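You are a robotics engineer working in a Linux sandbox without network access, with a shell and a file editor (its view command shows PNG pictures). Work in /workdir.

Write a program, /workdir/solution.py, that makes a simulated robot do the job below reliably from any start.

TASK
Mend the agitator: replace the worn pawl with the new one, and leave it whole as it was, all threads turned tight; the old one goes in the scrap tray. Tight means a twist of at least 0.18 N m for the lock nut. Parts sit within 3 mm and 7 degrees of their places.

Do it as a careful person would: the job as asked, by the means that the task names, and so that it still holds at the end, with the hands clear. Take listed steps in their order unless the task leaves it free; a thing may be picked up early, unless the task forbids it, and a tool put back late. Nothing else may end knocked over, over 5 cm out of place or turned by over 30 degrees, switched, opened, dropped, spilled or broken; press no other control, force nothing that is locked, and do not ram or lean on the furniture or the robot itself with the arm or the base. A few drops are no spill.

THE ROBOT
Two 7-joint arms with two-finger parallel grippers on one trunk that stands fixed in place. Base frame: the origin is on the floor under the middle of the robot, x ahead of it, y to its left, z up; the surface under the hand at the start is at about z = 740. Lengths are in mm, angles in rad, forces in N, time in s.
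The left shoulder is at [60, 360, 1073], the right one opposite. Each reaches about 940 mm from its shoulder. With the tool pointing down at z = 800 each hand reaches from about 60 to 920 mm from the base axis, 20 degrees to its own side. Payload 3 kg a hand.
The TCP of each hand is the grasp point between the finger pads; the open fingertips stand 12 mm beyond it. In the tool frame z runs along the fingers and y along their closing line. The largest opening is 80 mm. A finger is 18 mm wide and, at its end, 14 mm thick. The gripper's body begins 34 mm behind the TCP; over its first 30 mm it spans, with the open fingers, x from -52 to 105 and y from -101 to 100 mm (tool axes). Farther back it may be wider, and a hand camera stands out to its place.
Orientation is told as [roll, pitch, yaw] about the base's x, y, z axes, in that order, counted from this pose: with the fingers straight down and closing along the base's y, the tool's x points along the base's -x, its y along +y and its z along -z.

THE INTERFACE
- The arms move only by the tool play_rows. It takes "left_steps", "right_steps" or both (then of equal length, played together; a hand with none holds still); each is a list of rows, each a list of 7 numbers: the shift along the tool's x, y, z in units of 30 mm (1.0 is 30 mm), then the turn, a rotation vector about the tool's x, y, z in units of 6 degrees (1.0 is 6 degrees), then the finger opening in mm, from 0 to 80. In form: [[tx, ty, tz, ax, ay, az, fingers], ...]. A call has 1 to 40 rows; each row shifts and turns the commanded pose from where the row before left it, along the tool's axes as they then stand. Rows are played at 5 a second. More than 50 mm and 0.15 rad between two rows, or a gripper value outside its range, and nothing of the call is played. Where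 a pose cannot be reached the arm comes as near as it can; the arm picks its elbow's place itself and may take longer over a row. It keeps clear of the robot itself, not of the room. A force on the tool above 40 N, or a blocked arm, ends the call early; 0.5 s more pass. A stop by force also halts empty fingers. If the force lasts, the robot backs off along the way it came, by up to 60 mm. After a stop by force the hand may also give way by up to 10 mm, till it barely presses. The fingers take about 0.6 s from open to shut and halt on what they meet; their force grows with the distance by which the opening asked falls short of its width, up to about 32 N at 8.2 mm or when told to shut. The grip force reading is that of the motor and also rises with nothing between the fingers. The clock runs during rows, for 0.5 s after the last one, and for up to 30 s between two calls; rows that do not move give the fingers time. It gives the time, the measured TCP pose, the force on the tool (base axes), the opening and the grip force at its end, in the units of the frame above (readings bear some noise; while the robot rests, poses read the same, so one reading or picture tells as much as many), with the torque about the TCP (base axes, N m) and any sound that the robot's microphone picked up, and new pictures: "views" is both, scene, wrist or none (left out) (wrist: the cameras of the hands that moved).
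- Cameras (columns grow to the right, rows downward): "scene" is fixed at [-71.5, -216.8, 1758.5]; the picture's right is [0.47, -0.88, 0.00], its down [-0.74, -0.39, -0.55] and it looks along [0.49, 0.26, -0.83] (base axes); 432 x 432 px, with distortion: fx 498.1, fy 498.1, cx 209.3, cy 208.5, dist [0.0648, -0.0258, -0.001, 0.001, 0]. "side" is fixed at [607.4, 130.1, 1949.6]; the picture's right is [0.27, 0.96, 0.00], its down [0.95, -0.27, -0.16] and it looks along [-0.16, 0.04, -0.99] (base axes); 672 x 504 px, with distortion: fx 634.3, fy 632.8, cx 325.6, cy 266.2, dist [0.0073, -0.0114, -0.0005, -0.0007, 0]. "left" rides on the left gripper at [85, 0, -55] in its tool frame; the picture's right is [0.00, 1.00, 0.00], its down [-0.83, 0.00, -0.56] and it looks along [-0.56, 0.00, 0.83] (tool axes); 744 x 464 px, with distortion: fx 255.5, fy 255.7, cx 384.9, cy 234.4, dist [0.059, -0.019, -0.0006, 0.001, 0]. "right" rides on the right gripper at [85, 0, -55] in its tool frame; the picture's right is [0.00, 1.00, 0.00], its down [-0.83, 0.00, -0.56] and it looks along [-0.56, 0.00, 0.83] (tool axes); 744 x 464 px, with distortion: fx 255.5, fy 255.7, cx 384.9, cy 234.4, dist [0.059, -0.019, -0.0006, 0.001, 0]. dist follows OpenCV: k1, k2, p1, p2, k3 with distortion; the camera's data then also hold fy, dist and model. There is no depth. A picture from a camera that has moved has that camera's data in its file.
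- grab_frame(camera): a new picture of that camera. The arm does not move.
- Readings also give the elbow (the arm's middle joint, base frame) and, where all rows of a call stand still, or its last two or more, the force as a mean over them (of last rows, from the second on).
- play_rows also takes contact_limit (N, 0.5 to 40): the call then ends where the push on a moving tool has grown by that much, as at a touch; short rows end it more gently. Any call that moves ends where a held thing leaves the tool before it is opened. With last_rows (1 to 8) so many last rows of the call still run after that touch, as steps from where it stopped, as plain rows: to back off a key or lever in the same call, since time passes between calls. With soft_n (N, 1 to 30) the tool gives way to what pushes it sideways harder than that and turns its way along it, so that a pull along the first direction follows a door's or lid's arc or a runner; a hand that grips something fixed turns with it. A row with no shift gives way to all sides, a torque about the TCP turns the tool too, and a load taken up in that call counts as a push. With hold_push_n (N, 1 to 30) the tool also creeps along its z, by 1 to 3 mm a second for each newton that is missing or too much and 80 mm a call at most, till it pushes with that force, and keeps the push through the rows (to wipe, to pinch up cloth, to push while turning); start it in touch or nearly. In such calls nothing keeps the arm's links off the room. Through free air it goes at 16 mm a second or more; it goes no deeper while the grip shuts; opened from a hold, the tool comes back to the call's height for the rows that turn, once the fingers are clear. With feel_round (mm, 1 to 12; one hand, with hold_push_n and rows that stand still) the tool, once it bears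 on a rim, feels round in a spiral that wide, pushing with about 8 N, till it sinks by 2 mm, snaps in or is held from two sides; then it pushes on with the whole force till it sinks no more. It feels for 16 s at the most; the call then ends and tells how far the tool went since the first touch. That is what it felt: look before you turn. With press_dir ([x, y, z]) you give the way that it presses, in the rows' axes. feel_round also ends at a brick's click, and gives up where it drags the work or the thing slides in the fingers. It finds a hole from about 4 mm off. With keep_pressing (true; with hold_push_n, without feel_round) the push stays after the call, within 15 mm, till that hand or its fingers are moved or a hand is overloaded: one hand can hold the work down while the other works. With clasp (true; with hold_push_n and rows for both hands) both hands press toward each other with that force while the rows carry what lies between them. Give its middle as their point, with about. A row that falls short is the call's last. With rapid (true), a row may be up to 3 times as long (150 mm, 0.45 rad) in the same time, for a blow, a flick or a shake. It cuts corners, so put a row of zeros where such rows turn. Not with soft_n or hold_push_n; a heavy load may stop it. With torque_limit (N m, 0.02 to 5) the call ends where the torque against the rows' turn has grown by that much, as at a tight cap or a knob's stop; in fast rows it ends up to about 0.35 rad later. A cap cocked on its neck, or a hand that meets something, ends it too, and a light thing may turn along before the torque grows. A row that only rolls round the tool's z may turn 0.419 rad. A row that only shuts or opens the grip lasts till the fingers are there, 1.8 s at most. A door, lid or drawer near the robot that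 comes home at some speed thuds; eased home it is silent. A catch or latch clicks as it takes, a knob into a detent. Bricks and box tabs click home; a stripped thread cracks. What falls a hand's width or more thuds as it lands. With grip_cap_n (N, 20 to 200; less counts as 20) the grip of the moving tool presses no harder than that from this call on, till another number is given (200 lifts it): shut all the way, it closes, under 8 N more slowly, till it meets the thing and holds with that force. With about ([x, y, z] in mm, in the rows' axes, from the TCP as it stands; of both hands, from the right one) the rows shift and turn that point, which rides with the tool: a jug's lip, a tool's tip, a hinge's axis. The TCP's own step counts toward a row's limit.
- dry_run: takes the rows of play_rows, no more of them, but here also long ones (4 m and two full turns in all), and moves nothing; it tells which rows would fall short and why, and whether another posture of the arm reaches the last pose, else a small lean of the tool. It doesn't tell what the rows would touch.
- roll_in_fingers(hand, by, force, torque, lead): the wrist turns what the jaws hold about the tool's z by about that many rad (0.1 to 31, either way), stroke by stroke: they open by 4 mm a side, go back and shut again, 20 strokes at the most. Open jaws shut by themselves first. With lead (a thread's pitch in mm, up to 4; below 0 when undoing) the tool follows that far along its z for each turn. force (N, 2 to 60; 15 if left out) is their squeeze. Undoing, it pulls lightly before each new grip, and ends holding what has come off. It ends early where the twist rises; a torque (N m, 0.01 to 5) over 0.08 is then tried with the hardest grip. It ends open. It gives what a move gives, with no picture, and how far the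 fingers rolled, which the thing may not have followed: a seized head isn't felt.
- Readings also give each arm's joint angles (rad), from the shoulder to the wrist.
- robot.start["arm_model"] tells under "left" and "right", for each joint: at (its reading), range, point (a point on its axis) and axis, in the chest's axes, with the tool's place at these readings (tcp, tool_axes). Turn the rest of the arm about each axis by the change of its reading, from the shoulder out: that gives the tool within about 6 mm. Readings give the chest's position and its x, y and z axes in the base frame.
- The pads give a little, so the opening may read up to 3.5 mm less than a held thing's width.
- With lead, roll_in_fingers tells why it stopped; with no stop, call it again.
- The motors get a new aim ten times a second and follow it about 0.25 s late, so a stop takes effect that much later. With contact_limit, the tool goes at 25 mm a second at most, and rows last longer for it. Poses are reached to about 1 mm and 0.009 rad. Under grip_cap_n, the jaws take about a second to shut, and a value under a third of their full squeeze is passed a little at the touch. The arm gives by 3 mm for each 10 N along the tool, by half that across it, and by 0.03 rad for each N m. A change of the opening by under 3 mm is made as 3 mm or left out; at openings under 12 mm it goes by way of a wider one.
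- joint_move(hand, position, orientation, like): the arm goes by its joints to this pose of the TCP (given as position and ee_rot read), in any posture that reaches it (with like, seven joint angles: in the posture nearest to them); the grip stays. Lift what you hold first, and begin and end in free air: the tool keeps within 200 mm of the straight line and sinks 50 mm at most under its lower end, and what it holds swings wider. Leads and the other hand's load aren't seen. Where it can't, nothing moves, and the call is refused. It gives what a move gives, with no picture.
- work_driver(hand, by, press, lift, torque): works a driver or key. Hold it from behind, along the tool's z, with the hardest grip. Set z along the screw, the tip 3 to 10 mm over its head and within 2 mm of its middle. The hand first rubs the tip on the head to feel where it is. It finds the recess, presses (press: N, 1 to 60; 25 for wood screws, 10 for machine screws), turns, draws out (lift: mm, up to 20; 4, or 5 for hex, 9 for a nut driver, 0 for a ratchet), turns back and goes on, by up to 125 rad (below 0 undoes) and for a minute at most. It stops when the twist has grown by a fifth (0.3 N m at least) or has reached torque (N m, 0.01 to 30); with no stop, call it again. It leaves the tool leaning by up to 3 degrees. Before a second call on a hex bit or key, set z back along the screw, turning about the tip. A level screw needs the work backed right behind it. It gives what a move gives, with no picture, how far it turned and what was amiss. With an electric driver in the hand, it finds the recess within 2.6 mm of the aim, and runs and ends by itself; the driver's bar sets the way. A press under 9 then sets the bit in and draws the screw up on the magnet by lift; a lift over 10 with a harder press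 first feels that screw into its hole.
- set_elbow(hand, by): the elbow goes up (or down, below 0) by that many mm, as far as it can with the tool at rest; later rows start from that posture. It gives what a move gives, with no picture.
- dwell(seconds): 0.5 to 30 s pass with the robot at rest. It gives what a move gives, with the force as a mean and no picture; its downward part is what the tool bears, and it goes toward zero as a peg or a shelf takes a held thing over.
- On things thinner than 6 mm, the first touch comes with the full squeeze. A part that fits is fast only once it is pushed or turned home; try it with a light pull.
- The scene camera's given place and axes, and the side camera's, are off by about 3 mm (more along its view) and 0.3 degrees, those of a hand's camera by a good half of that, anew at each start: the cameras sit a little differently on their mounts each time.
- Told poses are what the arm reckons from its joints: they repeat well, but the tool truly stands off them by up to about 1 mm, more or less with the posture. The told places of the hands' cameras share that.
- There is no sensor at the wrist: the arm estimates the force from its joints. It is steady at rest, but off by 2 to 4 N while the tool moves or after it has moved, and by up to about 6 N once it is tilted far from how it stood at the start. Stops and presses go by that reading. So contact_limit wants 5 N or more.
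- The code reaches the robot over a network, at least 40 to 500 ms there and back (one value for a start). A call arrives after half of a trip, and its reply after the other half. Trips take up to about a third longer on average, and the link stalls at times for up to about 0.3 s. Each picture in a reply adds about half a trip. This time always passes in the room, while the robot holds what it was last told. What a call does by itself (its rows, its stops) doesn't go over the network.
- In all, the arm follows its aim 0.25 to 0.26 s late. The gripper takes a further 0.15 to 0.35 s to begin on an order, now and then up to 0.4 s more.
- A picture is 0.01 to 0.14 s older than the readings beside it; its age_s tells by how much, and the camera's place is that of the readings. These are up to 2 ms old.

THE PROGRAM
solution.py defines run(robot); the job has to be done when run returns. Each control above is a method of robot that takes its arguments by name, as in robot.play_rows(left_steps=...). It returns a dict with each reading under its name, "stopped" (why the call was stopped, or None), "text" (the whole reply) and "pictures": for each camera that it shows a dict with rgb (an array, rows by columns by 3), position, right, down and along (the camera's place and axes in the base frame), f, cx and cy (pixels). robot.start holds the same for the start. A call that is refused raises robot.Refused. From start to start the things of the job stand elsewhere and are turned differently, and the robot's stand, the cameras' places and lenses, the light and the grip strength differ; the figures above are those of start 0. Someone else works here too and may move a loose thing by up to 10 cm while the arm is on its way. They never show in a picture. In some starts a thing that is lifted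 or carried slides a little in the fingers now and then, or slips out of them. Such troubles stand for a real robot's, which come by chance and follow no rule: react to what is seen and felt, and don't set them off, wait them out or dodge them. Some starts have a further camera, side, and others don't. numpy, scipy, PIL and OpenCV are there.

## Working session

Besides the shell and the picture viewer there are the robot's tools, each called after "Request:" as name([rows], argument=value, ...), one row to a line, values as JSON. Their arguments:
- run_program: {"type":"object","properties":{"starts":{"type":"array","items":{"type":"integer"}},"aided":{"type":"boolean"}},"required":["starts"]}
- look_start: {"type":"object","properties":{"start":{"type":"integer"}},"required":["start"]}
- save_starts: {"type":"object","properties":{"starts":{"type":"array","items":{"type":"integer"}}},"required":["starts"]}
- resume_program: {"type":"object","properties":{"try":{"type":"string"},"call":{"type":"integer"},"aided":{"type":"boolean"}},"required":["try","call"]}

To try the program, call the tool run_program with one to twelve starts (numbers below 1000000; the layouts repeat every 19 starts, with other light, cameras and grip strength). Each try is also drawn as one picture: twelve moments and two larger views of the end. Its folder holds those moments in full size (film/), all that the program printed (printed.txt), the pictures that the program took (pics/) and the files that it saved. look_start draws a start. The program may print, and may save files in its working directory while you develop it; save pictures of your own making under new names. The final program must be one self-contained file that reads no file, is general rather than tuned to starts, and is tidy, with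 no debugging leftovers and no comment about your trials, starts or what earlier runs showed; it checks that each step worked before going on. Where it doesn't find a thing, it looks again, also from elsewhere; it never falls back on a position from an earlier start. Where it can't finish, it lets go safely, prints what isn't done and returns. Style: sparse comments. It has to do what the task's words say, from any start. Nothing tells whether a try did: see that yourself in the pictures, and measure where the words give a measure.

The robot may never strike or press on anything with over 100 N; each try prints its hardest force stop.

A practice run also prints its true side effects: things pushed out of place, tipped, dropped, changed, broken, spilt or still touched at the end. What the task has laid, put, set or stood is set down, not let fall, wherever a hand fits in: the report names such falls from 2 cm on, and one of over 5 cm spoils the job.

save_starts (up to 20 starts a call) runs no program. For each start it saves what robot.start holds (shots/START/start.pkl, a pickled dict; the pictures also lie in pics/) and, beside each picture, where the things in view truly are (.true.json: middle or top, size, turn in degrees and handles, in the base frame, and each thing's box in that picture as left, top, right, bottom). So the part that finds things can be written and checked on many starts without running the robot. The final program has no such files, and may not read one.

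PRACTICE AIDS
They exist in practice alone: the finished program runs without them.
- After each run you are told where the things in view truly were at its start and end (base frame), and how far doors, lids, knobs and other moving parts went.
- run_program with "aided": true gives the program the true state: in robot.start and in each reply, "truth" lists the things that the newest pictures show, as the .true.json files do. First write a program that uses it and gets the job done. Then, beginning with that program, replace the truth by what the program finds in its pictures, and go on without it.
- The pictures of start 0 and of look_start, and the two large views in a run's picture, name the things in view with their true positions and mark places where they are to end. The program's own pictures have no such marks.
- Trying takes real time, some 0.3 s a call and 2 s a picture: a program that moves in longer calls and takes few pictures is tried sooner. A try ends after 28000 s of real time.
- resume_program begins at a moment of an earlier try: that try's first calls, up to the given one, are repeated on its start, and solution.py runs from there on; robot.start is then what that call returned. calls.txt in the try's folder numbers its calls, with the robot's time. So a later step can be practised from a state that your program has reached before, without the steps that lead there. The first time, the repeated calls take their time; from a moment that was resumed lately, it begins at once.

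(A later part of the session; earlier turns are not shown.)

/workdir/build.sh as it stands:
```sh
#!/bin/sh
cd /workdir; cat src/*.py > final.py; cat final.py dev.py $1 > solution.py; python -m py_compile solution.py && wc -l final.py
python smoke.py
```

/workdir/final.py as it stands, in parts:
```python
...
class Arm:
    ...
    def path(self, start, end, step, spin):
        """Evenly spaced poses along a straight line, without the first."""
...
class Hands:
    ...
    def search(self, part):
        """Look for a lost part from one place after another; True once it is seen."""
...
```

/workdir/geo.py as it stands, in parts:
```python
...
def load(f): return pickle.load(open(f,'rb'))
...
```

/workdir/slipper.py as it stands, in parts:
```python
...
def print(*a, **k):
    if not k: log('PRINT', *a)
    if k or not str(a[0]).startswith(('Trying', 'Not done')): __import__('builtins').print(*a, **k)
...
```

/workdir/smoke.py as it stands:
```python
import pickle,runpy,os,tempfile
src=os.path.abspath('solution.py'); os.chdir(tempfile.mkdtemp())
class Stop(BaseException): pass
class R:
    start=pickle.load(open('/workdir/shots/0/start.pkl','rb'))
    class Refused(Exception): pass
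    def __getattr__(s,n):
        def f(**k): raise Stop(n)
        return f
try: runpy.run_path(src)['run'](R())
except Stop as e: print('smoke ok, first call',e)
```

```bash
cd /workdir && ls runs/042_start198 runs/042_start198/film; ls runs/042_start198/pics | wc -l; head -c 1500 runs/042_start198/calls.txt; echo; cat why.sh; cat dev.py
```

```text
runs/042_start198:
calls.txt
film
film.png
pics
printed.txt
solution.py

runs/042_start198/film:
00_0s.png
01_20s.png
02_46s.png
03_64s.png
04_260s.png
05_305s.png
06_379s.png
07_445s.png
08_534s.png
09_618s.png
10_725s.png
11_775s.png
164
1 2.8 s joint_move
2 4.8 s joint_move
3 5.7 s play_rows
4 8.7 s play_rows
5 9.5 s play_rows
6 12.7 s play_rows
7 13.5 s play_rows
8 16.4 s play_rows
9 17.3 s play_rows
10 20.2 s play_rows
11 21.1 s play_rows
12 21.7 s dry_run
13 27.9 s play_rows
14 28.8 s play_rows
15 30.2 s play_rows
16 31.0 s play_rows
17 32.6 s play_rows
18 33.5 s play_rows
19 34.3 s play_rows
20 35.2 s play_rows
21 36.0 s play_rows
22 37.3 s play_rows
23 39.2 s play_rows
24 41.9 s play_rows
25 43.5 s play_rows
26 43.7 s dry_run
27 46.2 s play_rows
28 47.6 s play_rows
29 49.3 s play_rows
30 50.9 s play_rows
31 51.1 s dry_run
32 52.2 s play_rows
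33 53.6 s play_rows
34 54.5 s play_rows
35 54.8 s dry_run
36 55.8 s play_rows
37 56.8 s play_rows
38 57.7 s play_rows
39 59.0 s play_rows
40 59.9 s play_rows
41 61.1 s play_rows
42 61.9 s play_rows
43 62.3 s dry_run
44 63.9 s play_rows
45 66.3 s play_rows
46 67.2 s play_rows
47 68.8 s play_rows
48 69.6 s play_rows
49 71.0 s play_rows
50 72.3 s play_rows
51 73.9 s play_rows
52 136.8 s roll_in_fingers
53 200.3 s roll_in_fingers
54 260.1 s roll_in_fingers
55 261.2 s play_rows
56 263.8 s play_rows
57 264.9 s play_rows
58 265.3 s dry_run
59 268.9 s play_rows
60 269.8 s play_rows
61 273.2 s play_rows
62 274.6 s play_rows
63 275.9 s play_rows
64 276.1 s dry_run
65 277.1 s play_rows
66 280.1 s play_rows
67 281.0 s play_rows
68 282.4 s play_rows
69 283.2 s play_rows
70 284.6 s play_rows
71 285.5 s play_rows
72 286.4 s play_rows
73 287.6 s play_rows
74 289.1 s play_rows
75 29
#!/bin/sh
# why.sh run start [before] [after] [match number]
f=$(ls -d /workdir/runs/$1_start$2)/log.txt
n=$(grep -n '^!!' $f | sed -n "${5:-1}p" | cut -d: -f1)
sed -n "$((n-${3:-8})),$((n+${4:-0}))p" $f | sed 's/; the commanded pose.*//; s/the force on the tool changed by as much as was asked/TOUCH/; s/  */ /g' | cut -c1-${W:-250}


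# ---- development logging ----
import pickle, traceback, time, os
np.set_printoptions(suppress=True, precision=1, linewidth=220)
LOG = open('log.txt', 'w')
def log(*a): print(*a, file=LOG, flush=True)
TRUTH, COUNT, JOB, NOW = {}, [0], [None], [0]
NAMES = {'cap': 'softener cap', 'lock nut': 'lock nut', 'auger': 'agitator auger', 'retainer': 'pawl retainer', 'worn pawl': 'worn pawl', 'new pawl': 'new pawl', 'scrap tray': 'scrap tray'}
def extra(r): return ' | '.join(l for l in r['text'].split('\n') if l and not l.startswith(('left_', 'right_', 'chest', 't:', 'left joints', 'right joints', 'head pan', 'taken')))
def note(r):
    for t in r.get('truth') or []:
        if 'centre' not in t or t['name'] == 'ratchet pawl': continue
        k = (t['centre'], t['yaw'], t['tilt'])
        if TRUTH.get(t['name']) != k: log('      truth', t['name'], *k)
        TRUTH[t['name']] = k
class Spy:
    def __init__(s, robot): s.r = robot; s.start = robot.start; s.Refused = robot.Refused; s.n = 0
    def __getattr__(s, name):
        def call(**kw):
            s.n += 1
            r = getattr(s.r, name)(**kw)
            side = kw.get('hand') or ('left' if 'left_steps' in kw else 'right')
            opts = {k: v for k, v in kw.items() if k not in ('left_steps', 'right_steps', 'hand', 'like', 'position', 'orientation', 'press_dir')}
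            if name == 'dry_run':
                if 'fall short' in r['text']: log(f'  #{s.n} DRY', r['text'][:160])
            elif f'{side}_position' in r:
                NOW[0] = r['t']; R = Rotation.from_euler('xyz', r[f'{side}_ee_rot']).as_matrix() @ TOOL_DOWN
                log(f'  #{s.n} {r["t"]:.0f}s {side[0]} {name[:4]} {np.array(r[side+"_position"])} y{yaw_of(R):.0f} l{lean_of(R):.0f} w{r[side+"_gripper_width"]} F{np.array(r[side+"_force"])} q{np.array(r[side+"_joint angles"])}', opts or '', extra(r)[:230])
            if r.get('pictures'): note(r)
            return r
        return call
_look = Arm.look
def look(s):
    v = _look(s); COUNT[0] += 1; pic = dict(s.reply['pictures'][s.side]); pic['png'] = cv2.imencode('.png', pic.pop('rgb'))[1]
    v.number = COUNT[0]
    load = s.load and dict(name=s.load.name, offset=s.load_offset, axes=s.load_axes)
    parts = {p.name: (p.place, p.centre, p.yaw, p.rest) for p in JOB[0].room.parts}
    pickle.dump(dict(pic=pic, side=s.side, p=s.position, R=s.axes, w=s.width, mount=s.mount, table=s.table_colour, truth=dict(TRUTH), load=load, parts=parts, axis=JOB[0].room.axis), open(f'{COUNT[0]:03d}.pkl', 'wb'))
    m = ''
    if s.load and NAMES[s.load.name] in TRUTH:
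        t = TRUTH[NAMES[s.load.name]]; m = f'inhand err {s.axes.T @ (np.array(t[0]) - s.position) - s.load_offset} tilt {t[2]}'
    log(f'    pic {COUNT[0]}', m)
    return v
Arm.look = look
_fit = fit_outline
LAST = [None]
def fit_outline(*a, **k):
    LAST[0] = _fit(*a, **k); return LAST[0]
def wrapm(cls, name, show):
    f = getattr(cls, name)
    def g(s, *a, **k):
        t = time.process_time()
        try: r = f(s, *a, **k)
        except Exception as e:
            log('!!', name, type(e).__name__, e); raise
        m = show(s, a, r)
        if m is not None: log(f'* {name}', m, f'({time.process_time()-t:.1f}cpu)')
        return r
    setattr(cls, name, g)
def versus(p):
    t = TRUTH.get(NAMES[p.name])
    return f'{p.name} {p.place} {p.centre} yaw {p.yaw:.0f}' + (f' ERR {p.centre - t[0]} {wrap(p.yaw - t[1]):.0f}' if t and p.centre is not None else '')
def tilt(p): return np.degrees(np.arccos(p.rest[2, 2]))
def versus(p):
    t = TRUTH.get(NAMES[p.name])
    return f'{p.name} {p.place} {p.centre} yaw {p.yaw:.0f} tilt {tilt(p):.0f}' + (f' ERR {p.centre - t[0]} {wrap(p.yaw - t[1]):.0f} ttilt {t[2]}' if t and p.centre is not None else '')
wrapm(Job, 'measure', lambda s, a, r: f'pics {[getattr(v,"number",0) for v in a[1]]} match {LAST[0][1]:.2f} ' + versus(a[0]))
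wrapm(Job, 'find_teeth', lambda s, a, r: f'{s.new.examined} pic {a[0].number} ' + versus(s.new))
wrapm(Job, 'shows_socket', lambda s, a, r: f'{r} pic {a[0].number} ' + versus(s.cap))
wrapm(Job, 'examine', lambda s, a, r: f'{a[0].examined} tumbled {a[0].tumbled} pic {COUNT[0]} ' + versus(a[0]))
wrapm(Job, 'inspect', lambda s, a, r: f'{r} {a[0].arm.side} yaw {a[0].yaw:.0f} lean {a[0].lean} ' + versus(a[0].part))
wrapm(Job, 'close_on', lambda s, a, r: f'{r} {a[0].arm.load_offset}')
wrapm(Job, 'in_tray', lambda s, a, r: f'{r} pic {COUNT[0]}')
for n in ('survey', 'find_worn', 'scrap_worn', 'fit_new', 'take_off', 'put_back', 'withdraw', 'search', 'relocate', 'nudge', 'put_on_table', 'insert', 'recover', 'miss', 'lay_in_tray', 'press_cap', 'screw_on'):
    wrapm(Job, n, lambda s, a, r: f'DONE {r if isinstance(r, (bool, np.bool_)) else ""} {[x.name for x in a if isinstance(x, Part)]} t={NOW[0]}')
wrapm(Job, 'travel', lambda s, a, r: None)
wrapm(Arm, 'swing', lambda s, a, r: None if r else f'REFUSED {a[0]}')
_track = Part.track
def track(s, *a):
    old = s.centre; _track(s, *a)
    if s.centre is not old and (old is None or apart(old, s.centre) > 6): log('* track', versus(s))
Part.track = track
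_init = Job.__init__
def init(s, robot):
    JOB[0] = s; note(robot.start); _init(s, robot); log('mounts', s.left.mount, s.right.mount, s.left.calibrated, s.right.calibrated)
Job.__init__ = init
_run = run
def run(robot):
    try: _run(Spy(robot))
    except Exception:
        log(traceback.format_exc()); print('CRASH', traceback.format_exc()[-400:])
```

View /workdir/runs/042_start198/film.png

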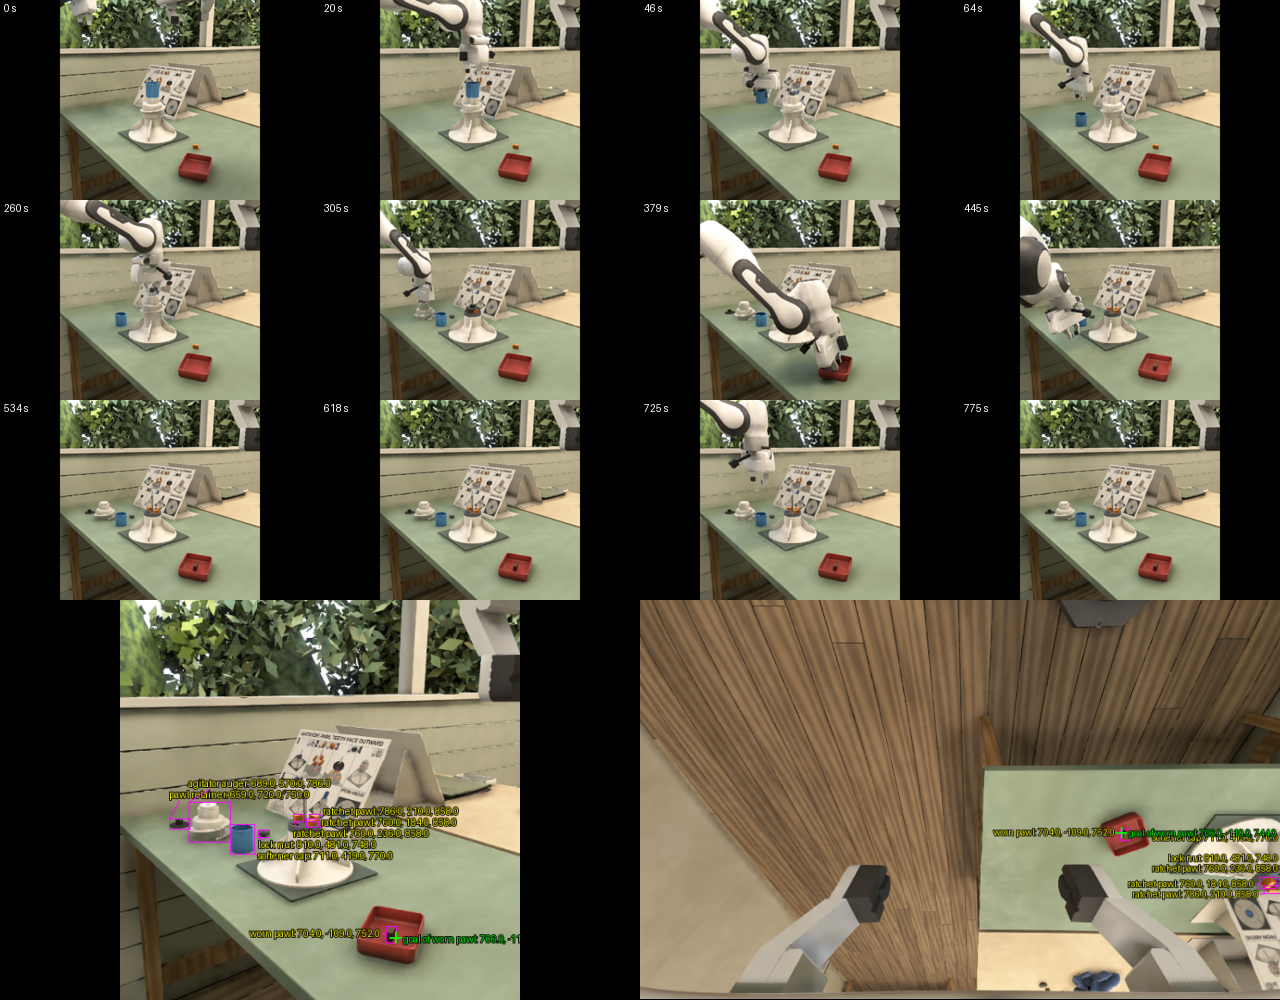

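View /workdir/runs/042_start206/film.png

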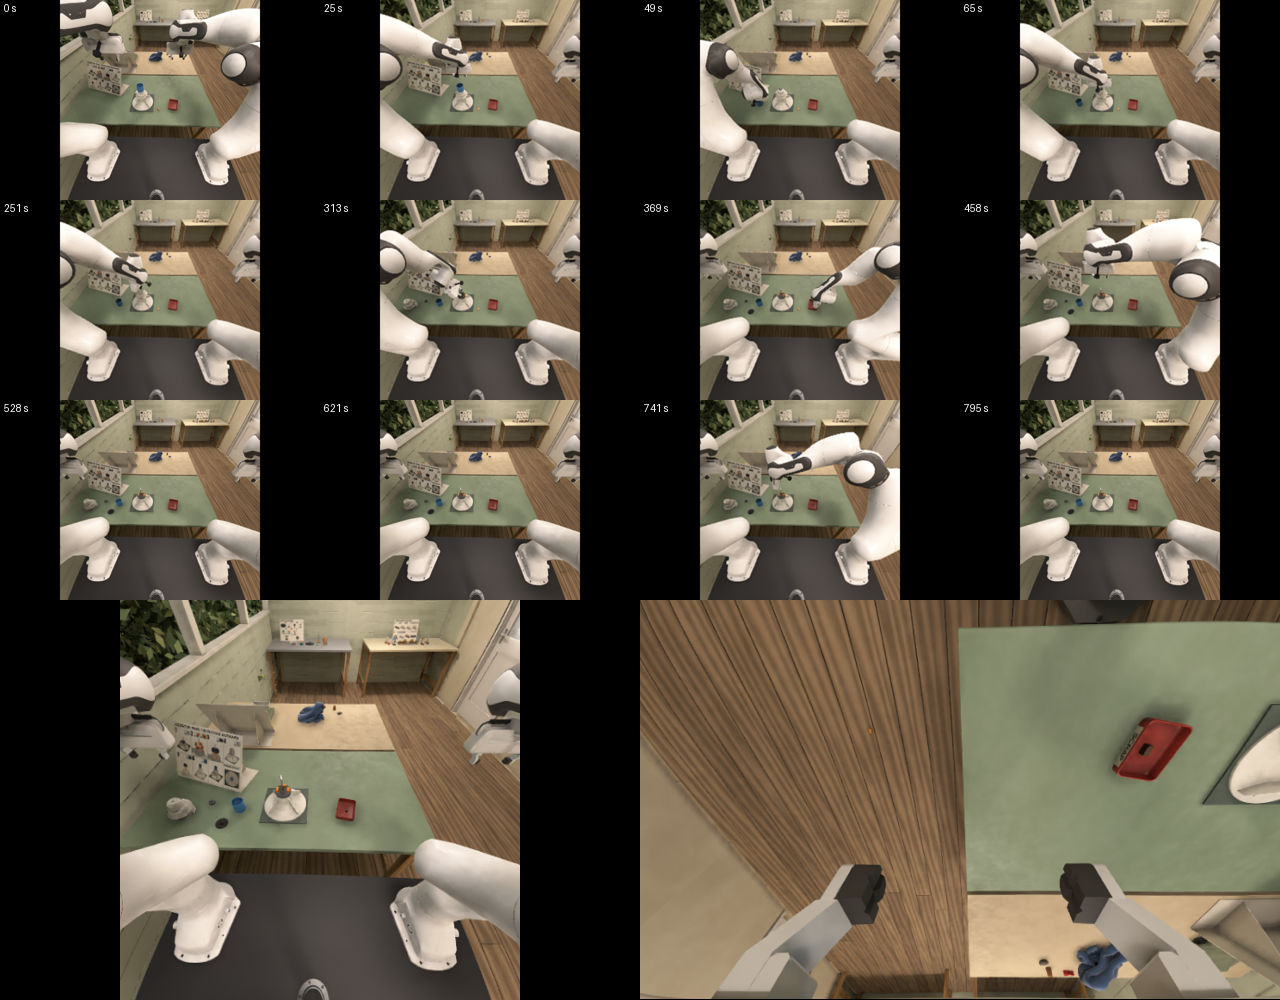

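```bash
cd /workdir && ./build.sh && cat drops.py | head -40; cat slips.py | head -40
```

```text
1795 final.py
smoke ok, first call joint_move
import glob,re,sys,numpy as np
KEY={'cap':'softener cap','auger':'agitator auger','retainer':'pawl retainer'}
for f in sorted(sum([glob.glob(f'runs/{r}*/log.txt') for r in sys.argv[1:]],[])):
    L=open(f).read().split('\n'); A=None; out=[]; key=None
    for i,l in enumerate(L):
        m=re.search(r'truth softener cap \[(.*?)\]',l)
        if m and A is None: A=np.array(eval(m[1]))*[1,1,0]+[0,0,740]
        m=re.match(r'  #\d+ (\d+)s \w \w+ \[(.*?)\]',l)
        if m: p=np.array(m[2].split(),float)
        nat=l.startswith('  #') and 'left the tool' in l
        if l.startswith('TOSS') or nat:
            nm=next((re.search(r'Dropped the (.*) slipped',x)[1] for x in L[i:i+6] if 'Dropped the' in x),'?'); key=KEY.get(nm,nm)
            ts=[re.search(r'\[(.*?)\] \S+ (\d+)',x) for x in L[i:i+90] if x.startswith('      truth '+key)]
            land=f'{(np.array(eval(ts[0][1]))-A).round().astype(int).tolist()} t{ts[0][2]}' if ts else '?'
            out.append(f'\n   L{i} {"NAT " if nat else ""}{nm} {(p-A).round().astype(int).tolist()} -> {land}:'.replace(', ',','))
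        if not out: continue
        m=re.match(r'\* examine (\w+) tumbled (\w+) pic (\d+) (.*?) (table|lost|seat) .* tilt (\d+)(?: ERR \[(.*?)\] (\S+) ttilt (\d+))?',l)
        if m and KEY.get(m[4],m[4])==key:
            if m[5]=='lost': out.append(f'MISS@{m[3]}')
            elif m[1]=='False': out.append(f'?@{m[3]}')
            else: out.append(f'{m[6]}' if m[9] and abs(int(m[6])-int(m[9]))<20 else f'WRONG{m[6]}/{m[9]}@{m[3]}')
        if l.startswith('* close_on False'): out.append('nogrip')
        if l.startswith('* relocate'): out.append('>')
        if l.startswith('* search DONE False'): out.append('notfound')
        if l.startswith('!! travel Unreach'): out.append('U')
        if 'passed its limit' in l or 'blocked' in l: out.append('FORCE')
        if l.startswith('TAKEN') and key and KEY.get(l.split(' ttilt')[0][6:],l.split(' ttilt')[0][6:])==key:
            out.append('OK' if 'worn' in l or 'ttilt 0 ' in l and ('pawl' not in l or re.search(r'yawerr -?\d ',l)) else 'BAD '+l.strip()); key=None
        if l.startswith(('PRINT Stopped','Traceback','PRINT The hands')): out.append(l.strip()[6:150])
    print(f[5:-8],' '.join(out))
import glob,re,sys,numpy as np
for f in sorted(sum([glob.glob(f'runs/{r}*/log.txt') for r in sys.argv[1:]],[])):
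    L=open(f).read().split('\n'); A=None; tg=0; pg=None
    for i,l in enumerate(L):
        m=re.search(r'truth agitator base \[(.*?)\]',l)
        if m and A is None: A=np.array(eval(m[1]))*[1,1,0]+[0,0,740]
        m=re.match(r'  #\d+ (\d+)s \w \w+ \[(.*?)\]',l)
        if m: t=int(m[1]); p=np.array(m[2].split(),float)
        if l.startswith('* close_on True'): tg=t; pg=p
        if l.startswith('  #') and 'left the tool' in l:
            nm=next((re.search(r'Dropped the (.*) slipped',x)[1] for x in L[i:i+6] if 'Dropped the' in x),'?')
            key={'cap':'softener cap','auger':'agitator auger','retainer':'pawl retainer'}.get(nm,nm)
            ts=[re.search(r'\[(.*?)\] \S+ (\d+)',x) for x in L[i:i+70] if x.startswith('      truth '+key)]
            land=f'{(np.array(eval(ts[0][1]))-A).round().astype(int)} t{ts[0][2]}' if ts else ''
            print(f[5:-8],nm,'at',(p-A).round().astype(int),f'{t-tg}s after, from',(pg-A).round().astype(int) if pg is not None else '','->',land)
```

Request:
run_program(starts=[198,206], aided=true)

```text
start 198: the program ran to its end; ended at 808 s after 289 calls; force stops 0; side effects: none; picture: runs/043_start198/film.png
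truly, at the start (base frame, mm): new pawl middle [820.0, 2.0, 748.0], turned -148.0 degrees; agitator auger middle [760.0, 210.0, 883.0], turned -90.0 degrees; softener cap middle [760.0, 210.0, 952.0], turned -90.0 degrees; scrap tray top [706.0, -110.0, 744.0], turned -147.0 degrees
truly, at the end (base frame, mm): new pawl middle [734.0, 210.0, 858.0], turned -180.0 degrees; agitator auger middle [760.0, 211.0, 883.0], turned -90.0 degrees; softener cap middle [760.0, 210.0, 952.0], turned -90.0 degrees; worn pawl middle [706.0, -109.0, 752.0], turned 121.0 degrees; scrap tray top [706.0, -110.0, 744.0], turned -147.0 degrees
The agitator is mended.

start 206: the program ran to its end; ended at 808 s after 318 calls; force stops 0; side effects: none; picture: runs/043_start206/film.png
truly, at the start (base frame, mm): new pawl middle [423.0, -4.0, 748.0], turned 131.0 degrees; agitator auger middle [510.0, 160.0, 883.0], turned -90.0 degrees; softener cap middle [510.0, 160.0, 952.0], turned -90.0 degrees; scrap tray top [479.0, -151.0, 744.0], turned -11.0 degrees; scrap tray middle [479.0, -151.0, 754.0], turned -11.0 degrees
truly, at the end (base frame, mm): new pawl middle [483.0, 160.0, 858.0], turned -180.0 degrees; agitator auger middle [510.0, 160.0, 883.0], turned -87.0 degrees; softener cap middle [510.0, 160.0, 952.0], turned -88.0 degrees; worn pawl middle [476.0, -155.0, 752.0], turned -100.0 degrees; scrap tray top [479.0, -151.0, 744.0], turned -11.0 degrees
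Trying again: the retainer slipped out of the fingers.
The agitator is mended.
```

```bash
cd /workdir && for s in 198 206; do echo == $s; awk '$2>385 && $2<470 {printf "%s:%s:%s ", $1,$2,substr($4,1,4)}' runs/042_start$s/calls.txt; echo; ls runs/042_start$s/pics | head -8; done; cat runs/042_start198/pics/$(ls runs/042_start198/pics | grep json | sed -n 30p) | head -c 700
```

```text
== 198
136:387.9:dry_ 137:390.7:play 138:391.5:play 139:392.9:play 140:393.7:play 141:395.1:play 142:396.0:play 143:399.4:play 144:400.2:play 145:403.4:join 146:403.6:dry_ 147:411.1:play 148:412.0:play 149:413.6:play 150:414.5:play 151:416.6:play 152:418.2:play 153:419.1:play 154:420.3:play 155:421.9:play 156:439.3:dry_ 157:440.4:play 158:443.9:play 159:445.4:play 160:447.1:play 161:449.2:play 162:450.2:play 163:451.1:play 164:455.1:join 165:455.3:dry_ 166:459.1:play 167:459.9:play 168:460.3:dry_ 169:463.3:play 170:464.2:play 171:465.4:play 172:466.2:play 173:468.2:join 174:468.4:dry_ 
000_left.json
000_left.png
000_right.json
000_right.png
000_scene.json
000_scene.png
000_side.json
000_side.png
== 206
142:389.1:play 143:389.8:play 144:391.1:play 145:391.8:play 146:392.9:play 147:393.6:play 148:393.9:dry_ 149:397.7:play 150:398.5:play 151:399.7:play 152:400.5:play 153:401.8:play 154:402.5:play 155:403.3:play 156:404.4:play 157:405.8:play 158:408.6:dry_ 159:409.3:play 160:411.9:play 161:412.6:play 162:416.3:play 163:417.6:play 164:418.8:play 165:421.1:play 166:421.9:play 167:425.5:join 168:429.3:join 169:429.4:dry_ 170:430.6:play 171:432.4:play 172:433.1:play 173:434.6:play 174:435.3:play 175:436.4:play 176:437.2:play 177:437.9:play 178:438.7:play 179:439.4:play 180:440.6:play 181:441.9:play 182:442.0:dry_ 183:443.0:play 184:445.7:play 185:447.1:play 186:448.8:play 187:450.3:play 188:451.1:play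 189:453.2:join 190:453.3:dry_ 191:454.0:play 192:455.0:play 193:455.8:play 194:456.9:play 195:457.6:play 196:460.6:join 197:460.7:dry_ 198:464.6:play 199:465.4:play 200:466.4:play 201:467.2:play 202:469.1:join 203:469.2:dry_ 
000_left.json
000_left.png
000_right.json
000_right.png
000_scene.json
000_scene.png
000_side.json
000_side.png
{"position": [693.7, -0.6, 897.8], "right": [0.0019, 1.0, -0.0061], "down": [0.3878, 0.0049, 0.9218], "along": [0.9218, -0.0041, -0.3878], "f": 255.5, "cx": 384.9, "cy": 234.4, "fy": 255.7, "dist": [0.059, -0.019, -0.0006, 0.001, 0], "model": "radial", "age_s": 0.045}
```

```bash
cd /workdir && cat > campath.py <<'E'
import sys,glob,json,os,numpy as np
d,a,b=sys.argv[1],int(sys.argv[2]),int(sys.argv[3])
for f in sorted(glob.glob(f'runs/{d}/pics/*.json')):
    n=int(os.path.basename(f)[:3])
    if a<=n<=b and ('left' in f or 'right' in f):
        j=json.load(open(f)); r,dn,al=(np.array(j[k]) for k in('right','down','along'))
        z=-0.56*dn+0.83*al; x=-0.83*dn-0.56*al
        p=np.array(j['position'])-85*x+55*z
        print(os.path.basename(f)[:-5],p.round(),'yaw',round(np.degrees(np.arctan2(-r[0],r[1]))),'lean',round(np.degrees(np.arctan2(x[2],-z[2]))))
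E
ls runs/042_start198/pics | grep png | tr '\n' ' ' | cut -c1-1400; echo; python campath.py 042_start198 0 999 | sed -n 28,48p; echo; python campath.py 042_start206 0 999 | sed -n 28,56p
```

```text
000_left.png 000_right.png 000_scene.png 000_side.png 003_left.png 006_left.png 009_left.png 011_left.png 014_left.png 018_left.png 020_left.png 042_left.png 046_left.png 049_left.png 051_left.png 056_left.png 058_left.png 074_left.png 082_left.png 084_left.png 095_left.png 106_left.png 108_left.png 118_left.png 129_left.png 136_left.png 139_left.png 150_left.png 156_left.png 159_left.png 161_left.png 163_left.png 170_right.png 172_right.png 191_left.png 194_left.png 201_right.png 207_left.png 213_right.png 220_left.png 223_left.png 229_right.png 235_left.png 240_scene.png 245_left.png 247_left.png 251_left.png 253_left.png 260_left.png 263_left.png 267_left.png 270_left.png 273_left.png 279_right.png 285_left.png 292_right.png 298_left.png 302_scene.png 307_left.png 310_left.png 313_left.png 316_left.png 319_left.png 326_right.png 332_left.png 338_right.png 344_left.png 349_scene.png 354_left.png 356_left.png 360_left.png 362_left.png 369_left.png 372_left.png 375_left.png 379_left.png 382_left.png 388_right.png 394_left.png 400_right.png 407_left.png 411_scene.png 

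159_left [795.  -1. 898.] yaw 0 lean -33
161_left [852.   1. 836.] yaw 0 lean -33
163_left [811.   1. 792.] yaw 0 lean -33
170_right [791. -19. 892.] yaw -147 lean 20
172_right [819.   0. 789.] yaw -147 lean 20
191_left [ 571.  209. 1010.] yaw 0 lean 0
194_left [ 572.  209. 1011.] yaw -90 lean 0
201_right [ 571.  210. 1011.] yaw 90 lean 0
207_left [ 599.  208. 1009.] yaw 0 lean 0
213_right [ 599.  -49. 1007.] yaw 0 lean 0
220_left [ 602.  470. 1011.] yaw 0 lean 0
223_left [ 821.  380. 1011.] yaw -40 lean 0
229_right [ 599. -289. 1010.] yaw 0 lean 0
235_left [ 599.  710. 1012.] yaw 0 lean 0
245_left [ 712.  210. 1008.] yaw 0 lean -35
247_left [733. 210. 901.] yaw 0 lean -35
251_left [ 713.  210. 1008.] yaw 0 lean -35
253_left [733. 209. 901.] yaw 0 lean -35
260_left [ 735.  210. 1011.] yaw 0 lean 0
263_left [ 735.  209. 1011.] yaw -90 lean 0
267_left [ 735.  210. 1011.] yaw 90 lean 0

171_left [444.  14. 890.] yaw 40 lean 0
173_left [425.  -2. 789.] yaw 40 lean 0
183_left [660. -60. 797.] yaw 60 lean 0
194_right [641. -50. 896.] yaw -30 lean -35
197_right [659. -60. 789.] yaw -30 lean -35
216_right [ 478.  131. 1010.] yaw 0 lean -1
223_left [ 478.  133. 1011.] yaw -90 lean 0
229_right [ 476.  132. 1008.] yaw 90 lean 0
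232_right [ 349.  160. 1009.] yaw 0 lean -1
236_right [ 569.   -9. 1009.] yaw 40 lean 0
242_left [ 570.  331. 1011.] yaw -40 lean 0
245_left [ 349.  -98. 1012.] yaw 0 lean 0
248_left [ 349.  422. 1011.] yaw 0 lean 0
255_right [ 650. -172. 1009.] yaw 0 lean -1
258_right [ 351. -339. 1009.] yaw 0 lean 0
265_left [ 350.  662. 1011.] yaw 0 lean -1
274_right [ 460.  159. 1006.] yaw 1 lean -35
276_right [482. 160. 899.] yaw 1 lean -35
280_right [ 461.  159. 1006.] yaw 1 lean -35
282_right [481. 159. 899.] yaw 1 lean -35
289_right [ 484.  160. 1009.] yaw 0 lean 0
296_left [ 485.  161. 1011.] yaw -90 lean 0
302_right [ 485.  160. 1010.] yaw 90 lean -1
305_right [ 350.  160. 1010.] yaw 0 lean 0
308_right [ 570.  -10. 1010.] yaw 40 lean 0
314_left [ 569.  332. 1011.] yaw -40 lean 0
318_left [ 350.  -98. 1012.] yaw 0 lean 0
321_left [ 350.  420. 1011.] yaw 0 lean 0
327_right [ 650. -169. 1009.] yaw 0 lean 0
```

```bash
cd /workdir && python slips.py 0 2>/dev/null | awk '{ $1=substr($1,1,16); print }' | grep -E "pawl" | cut -c1-150; echo; python slips.py 0 2>/dev/null | awk '{print $2}' | sort | uniq -c; ls -d runs/0*/log.txt | wc -l
```

```text
038_start102 new pawl at [-110 -330 364] 9s after, from [ -84 -286 18] -> [ 4 -267 9] t180
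038_start102 new pawl at [-79 148 64] 6s after, from [-122 500 22] -> [-82 198 6] t90
038_start102 new pawl at [-179 260 46] 7s after, from [-82 199 17] -> [-214 267 6] t90
039_start110 new pawl at [-62 -1 164] 5s after, from [-123 -210 23] -> [-188 -31 6] t90
040_start1900 new pawl at [-61 0 178] 12s after, from [-107 -274 22] -> [ -36 72 -734] t90
040_start61755 new pawl at [-68 -38 153] 3s after, from [-104 -211 22] -> [-160 -128 11] t90
040_start61755 new pawl at [-189 -203 105] 9s after, from [-161 -136 19] -> [-157 -79 9] t180

      7 auger
      6 cap
      5 lock
      7 new
      3 retainer
104
```

```bash
cd /workdir && cat slipper.py | head -70; cat carry.py | head -30; cat toss.py | head -50
```

```text
RNG, SLIPPED = [None], {}
_hold = Hands.hold
def hold(s, arm, part):
    _hold(s, arm, part)
    rng = RNG[0]; arm.held_at, arm.held_from = NOW[0], arm.position.copy()
    arm.slip_in = rng.uniform(1, 11) if rng.random() < CHANCE.get(part.name, 0) * 0.5 ** SLIPPED.get(part.name, 0) else None
Hands.hold = hold
_play = Arm.play
def play(s, rows, **o):
    if s.load and s.slip_in is not None and not o and any(any(r[:6]) for r in rows):
        k = max(0, int((s.slip_in - (NOW[0] - s.held_at)) / 0.2))
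        risen = s.position[2] - s.held_from[2] + sum((s.axes @ r[:3])[2] * 30 for r in rows[:k])
        if k < len(rows) and (risen > 12 or apart(s.position, s.held_from) > 30):
            part, s.load, s.slip_in = s.load, None, None
            SLIPPED[part.name] = SLIPPED.get(part.name, 0) + 1
            s.opening = min(80.0, s.load_width + 10)
            _play(s, rows[:k] + [r[:6] + [s.opening] for r in (rows[k:] + [s.still()] * 4)[:4]][:40 - k])
            part.centre = s.position + s.axes @ s.load_offset
            s.resync()
            log(f'TOSS {part.name} h={(part.centre - JOB[0].room.axis).round()} t={NOW[0]:.0f}')
            raise Dropped(s, part)
    return _play(s, rows, **o)
Arm.play = play
_take = Job.take
def take(s, part, grips):
    grip = _take(s, part, grips); t = TRUTH.get(NAMES[part.name])
    if part.name in SLIPPED and t: log(f'TAKEN {part.name} ttilt {t[2]} yawerr {wrap(part.yaw - t[1]):.0f} t={NOW[0]:.0f}')
    return grip
Job.take = take
def print(*a, **k):
    if not k: log('PRINT', *a)
    if k or not str(a[0]).startswith(('Trying', 'Not done')): __import__('builtins').print(*a, **k)
_run2 = run
def run(robot):
    RNG[0] = np.random.default_rng(int(abs(robot.start['left_position'][0] * 1000 + robot.start['right_position'][1] * 10)) + SEED)
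    _run2(robot)
import glob,re,sys,numpy as np,collections
out=collections.defaultdict(list)
for f in sorted(sum([glob.glob(f'runs/{r}*/log.txt') for r in sys.argv[1:]],[])):
    s=int(f.split('start')[1].split('/')[0]); cur=None; name=None
    for l in open(f):
        m=re.match(r'\* inspect True (\w+) yaw \S+ lean \S+ (.*?) (seat|table)',l)
        if m: name=(m[2],m[3])
        m=re.match(r'  #\d+ (\d+)s (\w) (\w+) \[(.*?)\] y\S+ l\S+ w(\S+)',l)
        if m:
            t=int(m[1]); p=np.array(m[4].split(),float)
            if cur:
                if m[3]=='roll': cur['t0']=t
                if 'contact_limit' in l or 'left the tool' in l:
                    out[cur['name']].append((s%19,t-cur['t0'],round(cur['z']-740),cur['j'])); cur=None
                elif m[2]==cur['arm']: cur['z']=max(cur['z'],p[2]); cur['j']+=m[3]=='join'
            arm=m[2]
        if l.startswith('* close_on True'): cur=dict(name=name,t0=t,z=0,j=0,arm=arm)
for k,v in out.items():
    hi=sorted(x for x in v if x[2]>345)
    print(k,len(v),'median s',np.median([x[1] for x in v]),'high',len(hi),collections.Counter((x[0],x[3]) for x in hi).most_common())


def toss(job, part, grips, rng):
    grip = job.take(part, grips); arm = grip.arm
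    t = TRUTH.get(NAMES[part.name])
    log(f'TAKEN {part.name} ttilt {t[2]} yawerr {wrap(part.yaw - t[1]):.0f} t={NOW[0]:.0f}')
    side = arm.sign
    for k in range(40):
        spots = job.room.free_spots(part, job.room.axis + [rng.uniform(-120, 60), side * rng.uniform(170, 330), 0])
        spot = spots[rng.integers(min(12, len(spots)))]
        axes = hand_pose(rng.uniform(-180, 180), rng.choice([-45, 70, 70, 0] if part.name != 'auger' else [70, 85, 85]))
        tip = angle_between(axes, turn('z', yaw_of(axes) - yaw_of(arm.axes)) @ arm.axes)
        h = rng.choice([15, 40, 80]) if tip > 55 else rng.choice([100, 160])
        pos = job.standing_pose(arm, spot, axes) + h * UP
        room, ease = job.rate(arm, [pos], axes, arm.points(np.zeros(3), np.eye(3)))
        if room > 15 and ease > .3 and (tip > 55 or k > 12 or rng.random() < .15):
            try: job.travel(arm, pos, axes); break
            except Unreachable: pass
    part.centre = arm.position + arm.axes @ arm.load_offset
    arm.fingers(min(80, arm.load_width + 22)); job.robot.dwell(seconds=2)
    log(f'TOSS {part.name} h={h} tip={tip:.0f} t={NOW[0]:.0f}')
    job.recover(Dropped(arm, part))

def tosses(job, part, grips, rng, n):
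    try:
        for _ in range(n):
            job.carry_out(lambda: toss(job, part, grips, rng))
        def last():
            grip = job.take(part, grips); t = TRUTH.get(NAMES[part.name])
            log(f'TAKEN {part.name} ttilt {t[2]} yawerr {wrap(part.yaw - t[1]):.0f} t={NOW[0]:.0f}')
            job.put_on_table(grip.arm, grip.yaw, grip.lean, job.room.axis + [-40, 300 * grip.arm.sign, 0], lambda laid: job.best_grip(grips(laid), 12, .2))
        job.carry_out(last)
    except Failed as e:
        t = TRUTH.get(NAMES[part.name])
        log(f'GAVEUP {part.name}: {e} truth {np.array(t[0]) - job.room.axis} ttilt {t[2]} t={NOW[0]:.0f}')
        raise

def run(robot):
    try:
        job = Job(Spy(robot)); rng = np.random.default_rng(int(abs(robot.start['left_position'][0] * 1000 + robot.start['right_position'][1] * 10)) + SEED)
        job.survey()
        if PLAN.get('new pawl'):
            job.new.seat = Seat(job.room.axis + [0, 26, 118], 90, job.left, hand_pose(-90 + rng.uniform(-90, 200), -35))
            tosses(job, job.new, lambda p: [job.pocket_grip(job.left, p)], rng, PLAN['new pawl'])
        for part in job.stack:
            if not any(PLAN.get(p.name) for p in job.stack[job.stack.index(part):]): break
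            job.carry_out(lambda: job.take_off(part))
            if PLAN.get(part.name): tosses(job, part, job.round_grips, rng, PLAN[part.name])
    except Failed as e: log('END', e)
    except Exception:
```

```bash
cd /workdir && python drops.py 03 04 2>/dev/null | grep -E "pawl" | cut -c1-140 | sed 's/^ *L[0-9]* //' | head -70
```

```text
new pawl [-11,-232,102] -> [5,-295,8] t0: 0 > OK 
worn pawl [-66,-311,230] -> [-182,-512,6] t90: 90 OK 
new pawl [43,-182,45] -> [-23,-135,6] t90: 90 > 90 > 0 OK 
worn pawl [-61,0,152] -> [-489,-102,-688] t90: notfound nogrip nogrip notfound notfound nogrip nogrip notfound Stopped: the worn paw
worn pawl [6,-226,229] -> [190,-377,-734] t90: notfound nogrip nogrip MISS@50 notfound notfound nogrip nogrip notfound Stopped: the 
worn pawl [-29,0,151] -> [-26,-1,118] t0: notfound 
worn pawl [-61,1,152] -> ?: notfound nogrip nogrip notfound notfound nogrip nogrip notfound Stopped: the worn pawl could not be foun
worn pawl [-61,0,152] -> [-36,1,123] t0: notfound OK U 
new pawl [-111,-112,106] -> [-97,-185,6] t90: 90 > 0 OK 
new pawl [-60,-1,232] -> [-990,239,-734] t90: notfound notfound notfound notfound Stopped: the new pawl could not be found.
worn pawl [-61,0,152] -> [-25,1,119] t57: notfound OK 
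new pawl [-11,-148,168] -> [38,-210,6] t90: 90 > 90 > 180 > 90 > 0 OK 
worn pawl [-62,2,233] -> [-233,116,6] t90: notfound nogrip nogrip notfound notfound nogrip nogrip notfound Stopped: the worn pawl co
new pawl [-87,-234,46] -> [-71,-304,8] t0: 0 
new pawl [-91,-207,45] -> [-81,-294,8] t0: 0 > OK 
new pawl [-191,2,339] -> [-184,38,6] t90: 90 > 90 > 0 OK > 
new pawl [-61,-1,159] -> [-175,-9,6] t90: 90 > 180 > 90 > 0 OK 
new pawl [-86,-233,46] -> [-71,-308,8] t0: 0 
new pawl [-91,-209,46] -> [-89,-285,6] t90: 90 
NAT new pawl [-110,-330,364] -> [4,-267,9] t180: WRONG180/90@43 nogrip 180 > 90 > 0 > OK 
NAT new pawl [-79,148,64] -> [-82,198,6] t90: 90 
NAT new pawl [-179,260,46] -> [-214,267,6] t90: 90 > 180 > 90 > 0 > OK 
worn pawl [-65,-308,229] -> [-226,-578,6] t90: notfound nogrip nogrip notfound notfound nogrip nogrip notfound Stopped: the worn paw
NAT new pawl [-62,-1,164] -> [-188,-31,6] t90: 90 > 0
NAT new pawl [-61,0,178] -> [-36,72,-734] t90: MISS@36 MISS@42 notfound notfound MISS@70 MISS@76 notfound notfound
NAT new pawl [-68,-38,153] -> [-160,-128,11] t90: 90 
NAT new pawl [-189,-203,105] -> [-157,-79,9] t180: ?@40 180 > 90 > 0
```

```bash
cd /workdir && cat mont.py | head -20; python - <<'E'
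from PIL import Image
a=Image.open('runs/042_start198/film/07_445s.png'); b=Image.open('runs/042_start206/film/07_458s.png') if __import__('os').path.exists('runs/042_start206/film/07_458s.png') else a
print(a.size,b.size)
c=Image.open('runs/042_start198/pics/191_left.png')
W=Image.new('RGB',(a.width+c.width,max(a.height,c.height))); W.paste(a,(0,0)); W.paste(c,(a.width,0)); W.save('v/s198.png')
E
```

```text
import sys,cv2,numpy as np
def mont(files,out,cols,scale=1.0,crop=None):
    ims=[]
    for f in files:
        im=cv2.imread(f) if isinstance(f,str) else f
        if crop: im=im[crop[1]:crop[3],crop[0]:crop[2]]
        if scale!=1: im=cv2.resize(im,None,fx=scale,fy=scale,interpolation=cv2.INTER_CUBIC if scale>1 else cv2.INTER_AREA)
        ims.append(im)
    h=max(i.shape[0] for i in ims);w=max(i.shape[1] for i in ims)
    rows=(len(ims)+cols-1)//cols
    M=np.zeros((rows*h,cols*w,3),np.uint8)
    for k,i in enumerate(ims): M[k//cols*h:k//cols*h+i.shape[0],k%cols*w:k%cols*w+i.shape[1]]=i
    cv2.imwrite(out,M)
(640, 400) (640, 400)
```

View /workdir/v/s198.png

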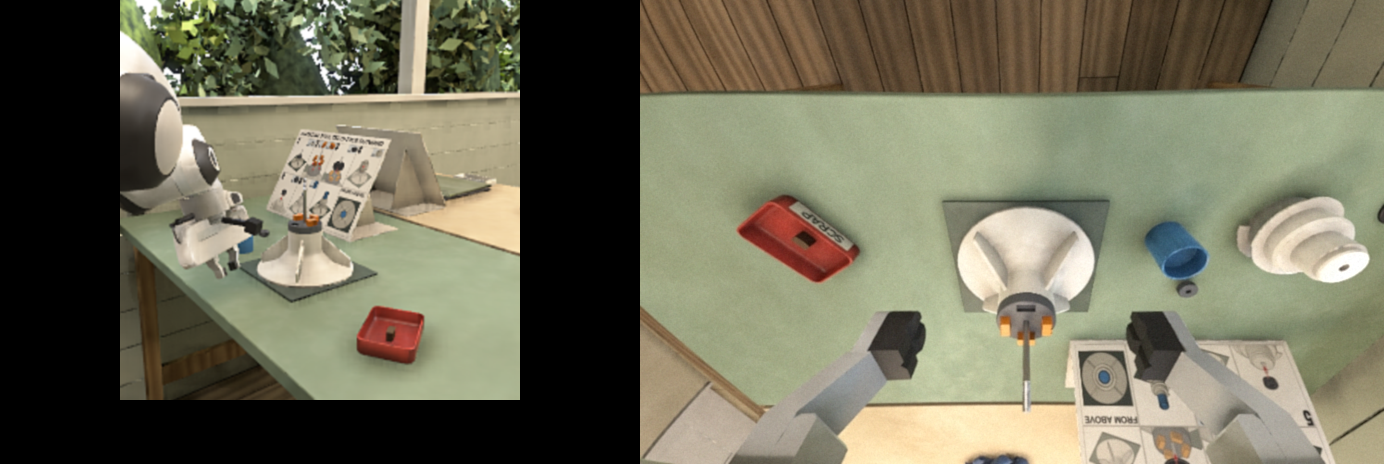

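```bash
cd /workdir && cat > legs.py <<'E'
import glob,re,sys,numpy as np
name=sys.argv[1]
for f in sorted(sum([glob.glob(f'runs/{r}*/log.txt') for r in sys.argv[2:]],[])):
    s=int(f.split('start')[1].split('/')[0]); A=None; cur=None; nm=None; out=[]
    for l in open(f):
        m=re.search(r'truth softener cap \[(.*?)\]',l)
        if m and A is None: A=np.array(eval(m[1]))*[1,1,0]+[0,0,740]
        m=re.match(r'\* inspect True (\w+) yaw \S+ lean \S+ (.*?) (seat|table)',l)
        if m: nm=m[2]
        m=re.match(r'  #\d+ (\d+)s (\w) (\w+) \[(.*?)\] y(\S+) l(\S+)',l)
        if m:
            t=int(m[1]); p=(np.array(m[4].split(),float)-A).round().astype(int); arm=m[2]; yl=f'y{m[5]}l{m[6]}'
            if cur is not None and m[2]==cur[0]:
                if 'contact_limit' in l or 'left the tool' in l: out.append(cur[2]+f' |{t-cur[1]}s {yl}'); cur=None
                elif np.abs(p-cur[3]).max()>6: cur[2]+=f' {"J" if m[3]=="join" else ""}{t-cur[1]}:{p[0]},{p[1]},{p[2]}'; cur[3]=p
        if l.startswith('* close_on True') and nm==name: cur=[arm,t,f'{arm} {yl} {p[0]},{p[1]},{p[2]}',p]
    for o in out: print(s%19,o)
E
python legs.py "new pawl" 041 040 043 | sort -n -s -k1,1 | cut -c1-210
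```

```text
0 r y102l-35 -107,-274,22 3:-107,-273,339 4:-108,-273,360 J7:-80,-630,410 J10:-61,1,360 |12s y-0l-35
0 r y102l-35 -107,-273,22 1:-108,-273,53 7:-60,1,166 8:-60,-1,158 10:-29,-1,155 |14s y-0l-35
1 r y-172l-35 -92,-218,22 3:-94,-218,337 4:-92,-218,359 13:-91,-218,54 15:-62,1,162 18:-29,1,155 |21s y-0l-35
1 r y-173l-35 -92,-218,22 2:-93,-219,54 10:-61,1,164 12:-30,0,154 |15s y-0l-35
2 r y153l-35 -197,-89,22 1:-197,-89,52 6:-61,0,165 7:-61,1,158 9:-30,1,155 |12s y-1l-35
3 r y112l-0 15,-159,14 1:15,-160,44 3:130,-220,55 |7s y149l0
3 r y-31l-35 128,-219,22 1:129,-221,104 4:-61,1,233 5:-61,1,159 7:-30,1,155 |10s y-1l-35
4 l y31l0 -183,-310,15 3:-183,-309,44 10:-70,-211,55 |14s y150l0
4 r y60l-35 -72,-213,22 3:-71,-213,338 4:-71,-212,360 12:-71,-214,52 14:-61,-1,165 15:-61,0,158 17:-29,-1,155 |20s y-0l-35
4 l y30l0 -182,-309,15 3:-183,-308,45 10:-70,-210,55 |15s y150l0
4 r y60l-35 -70,-212,22 2:-70,-213,53 7:-60,1,163 10:-29,1,154 |13s y-1l-35
5 l y17l-0 -162,-303,15 1:-161,-303,46 3:-100,-210,55 |7s y-1l0
5 r y-1l-35 -104,-211,22 1:-104,-211,52 |3s y-0l-35
5 l y-101l50 -161,-136,19 3:-163,-136,338 4:-161,-136,360 J7:-189,-204,361 |9s y-101l-33
5 r y170l50 -163,-77,17 1:-163,-78,44 5:-153,-207,56 |9s y-160l-33
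5 l y-156l50 -168,-212,17 1:-167,-212,50 4:-150,-206,58 |8s y-157l-33
5 r y-157l-35 -156,-210,22 3:-157,-211,339 4:-157,-210,360 13:-156,-209,53 16:-60,0,166 17:-60,0,159 19:-28,0,155 |22s y-1l-35
6 r y132l-35 -29,-155,21 3:-29,-154,338 4:-29,-154,360 11:-29,-154,104 13:-62,-1,164 14:-61,0,157 16:-30,0,153 |19s y-0l-35
6 r y132l-35 -28,-154,23 2:-29,-154,53 8:-60,0,166 9:-61,-1,159 11:-29,0,155 |14s y-0l-35
7 l y-8l-0 -66,-332,14 3:-66,-332,45 9:-181,230,56 |14s y120l0
7 l y-60l-35 -181,231,23 3:-182,231,339 4:-181,231,360 11:-180,232,54 15:-180,229,339 17:-179,229,360 J19:-280,210,410 J22:-61,0,360 25:-62,0,165 28:-29,0,155 |31s y0l-35
7 l y-7l-0 -66,-333,14 4:-67,-332,44 9:-180,230,55 |14s y120l-0
7 l y-62l-35 -180,232,22 2:-180,233,338 4:-180,232,360 10:-181,232,52 15:-177,229,338 16:-178,230,360 J19:-280,210,410 J22:-60,0,360 25:-61,2,165 27:-61,0,158 28:-29,0,155 |34s y-0l-35
8 r y-147l20 60,-208,16 19:61,-209,45 23:-190,1,56 |27s y120l20
8 l y-61l-35 -190,3,22 3:-191,3,339 4:-191,3,361 14:-191,3,54 16:-62,2,164 18:-30,1,156 |24s y0l-35
8 r y-147l20 61,-208,18 20:60,-209,80 24:-191,-1,58 |29s y120l20
8 l y-61l-35 -190,2,23 2:-191,2,53 7:-60,1,166 8:-60,0,158 10:-29,0,155 |14s y-0l-35
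8 r y-147l20 60,-208,16 18:59,-208,79 21:-190,0,58 |26s y120l20
8 l y-61l-35 -190,1,23 1:-191,1,53 6:-60,-2,165 8:-29,-1,156 |12s y-0l-35
9 l y12l-0 -84,-224,15 4:-84,-224,46 10:-70,-220,56 |15s y149l0
9 r y60l-35 -69,-222,22 3:-68,-222,339 4:-69,-222,360 13:-70,-223,52 16:-60,1,166 17:-60,1,158 19:-28,1,155 |23s y-0l-35
9 l y13l0 -85,-224,14 2:-85,-224,45 9:-70,-250,54 |13s y150l-0
9 r y59l-35 -71,-253,23 0:-71,-253,53 6:-60,1,165 7:-61,0,158 8:-28,0,155 |12s y-0l-35
10 r y119l-35 -187,-252,22 3:-187,-252,338 4:-187,-252,360 12:-186,-251,51 15:-60,1,164 18:-30,1,155 |22s y1l-35
10 r y119l-35 -187,-253,22 1:-187,-254,53 8:-61,1,166 9:-61,1,159 11:-29,0,156 |14s y-1l-35
11 l y4l0 -148,-317,14 1:-148,-317,45 3:-40,-241,55 |7s y-0l0
11 r y-1l-35 -44,-240,22 1:-44,-241,51 4:-60,-1,165 6:-28,0,155 |11s y0l-35
14 l y36l0 -160,0,15 3:-160,0,45 10:99,-230,55 |15s y150l0
14 r y59l-35 98,-233,22 1:97,-233,53 7:-61,1,234 8:-62,1,158 10:-30,0,155 |16s y0l-35
16 l y40l-0 -87,-164,14 4:-87,-164,43 6:150,-220,54 |10s y60l-0
16 r y-30l-35 148,-220,21 2:148,-220,83 5:-60,-1,233 6:-60,-1,157 8:-28,0,154 |12s y0l-35
16 l y39l0 -86,-163,14 3:-87,-163,44 6:150,-220,55 |10s y60l0
16 r y-30l-35 148,-221,22 1:148,-221,82 4:-60,0,233 5:-61,-1,158 7:-30,-1,156 |10s y0l-35
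17 r y85l-35 -172,-182,22 1:-172,-182,53 7:-62,0,165 8:-62,0,158 9:-29,0,155 |13s y0l-35
18 r y50l-35 -60,-246,22 1:-59,-247,52 6:-60,2,165 7:-60,1,158 9:-29,1,155 |16s y-0l-35
```

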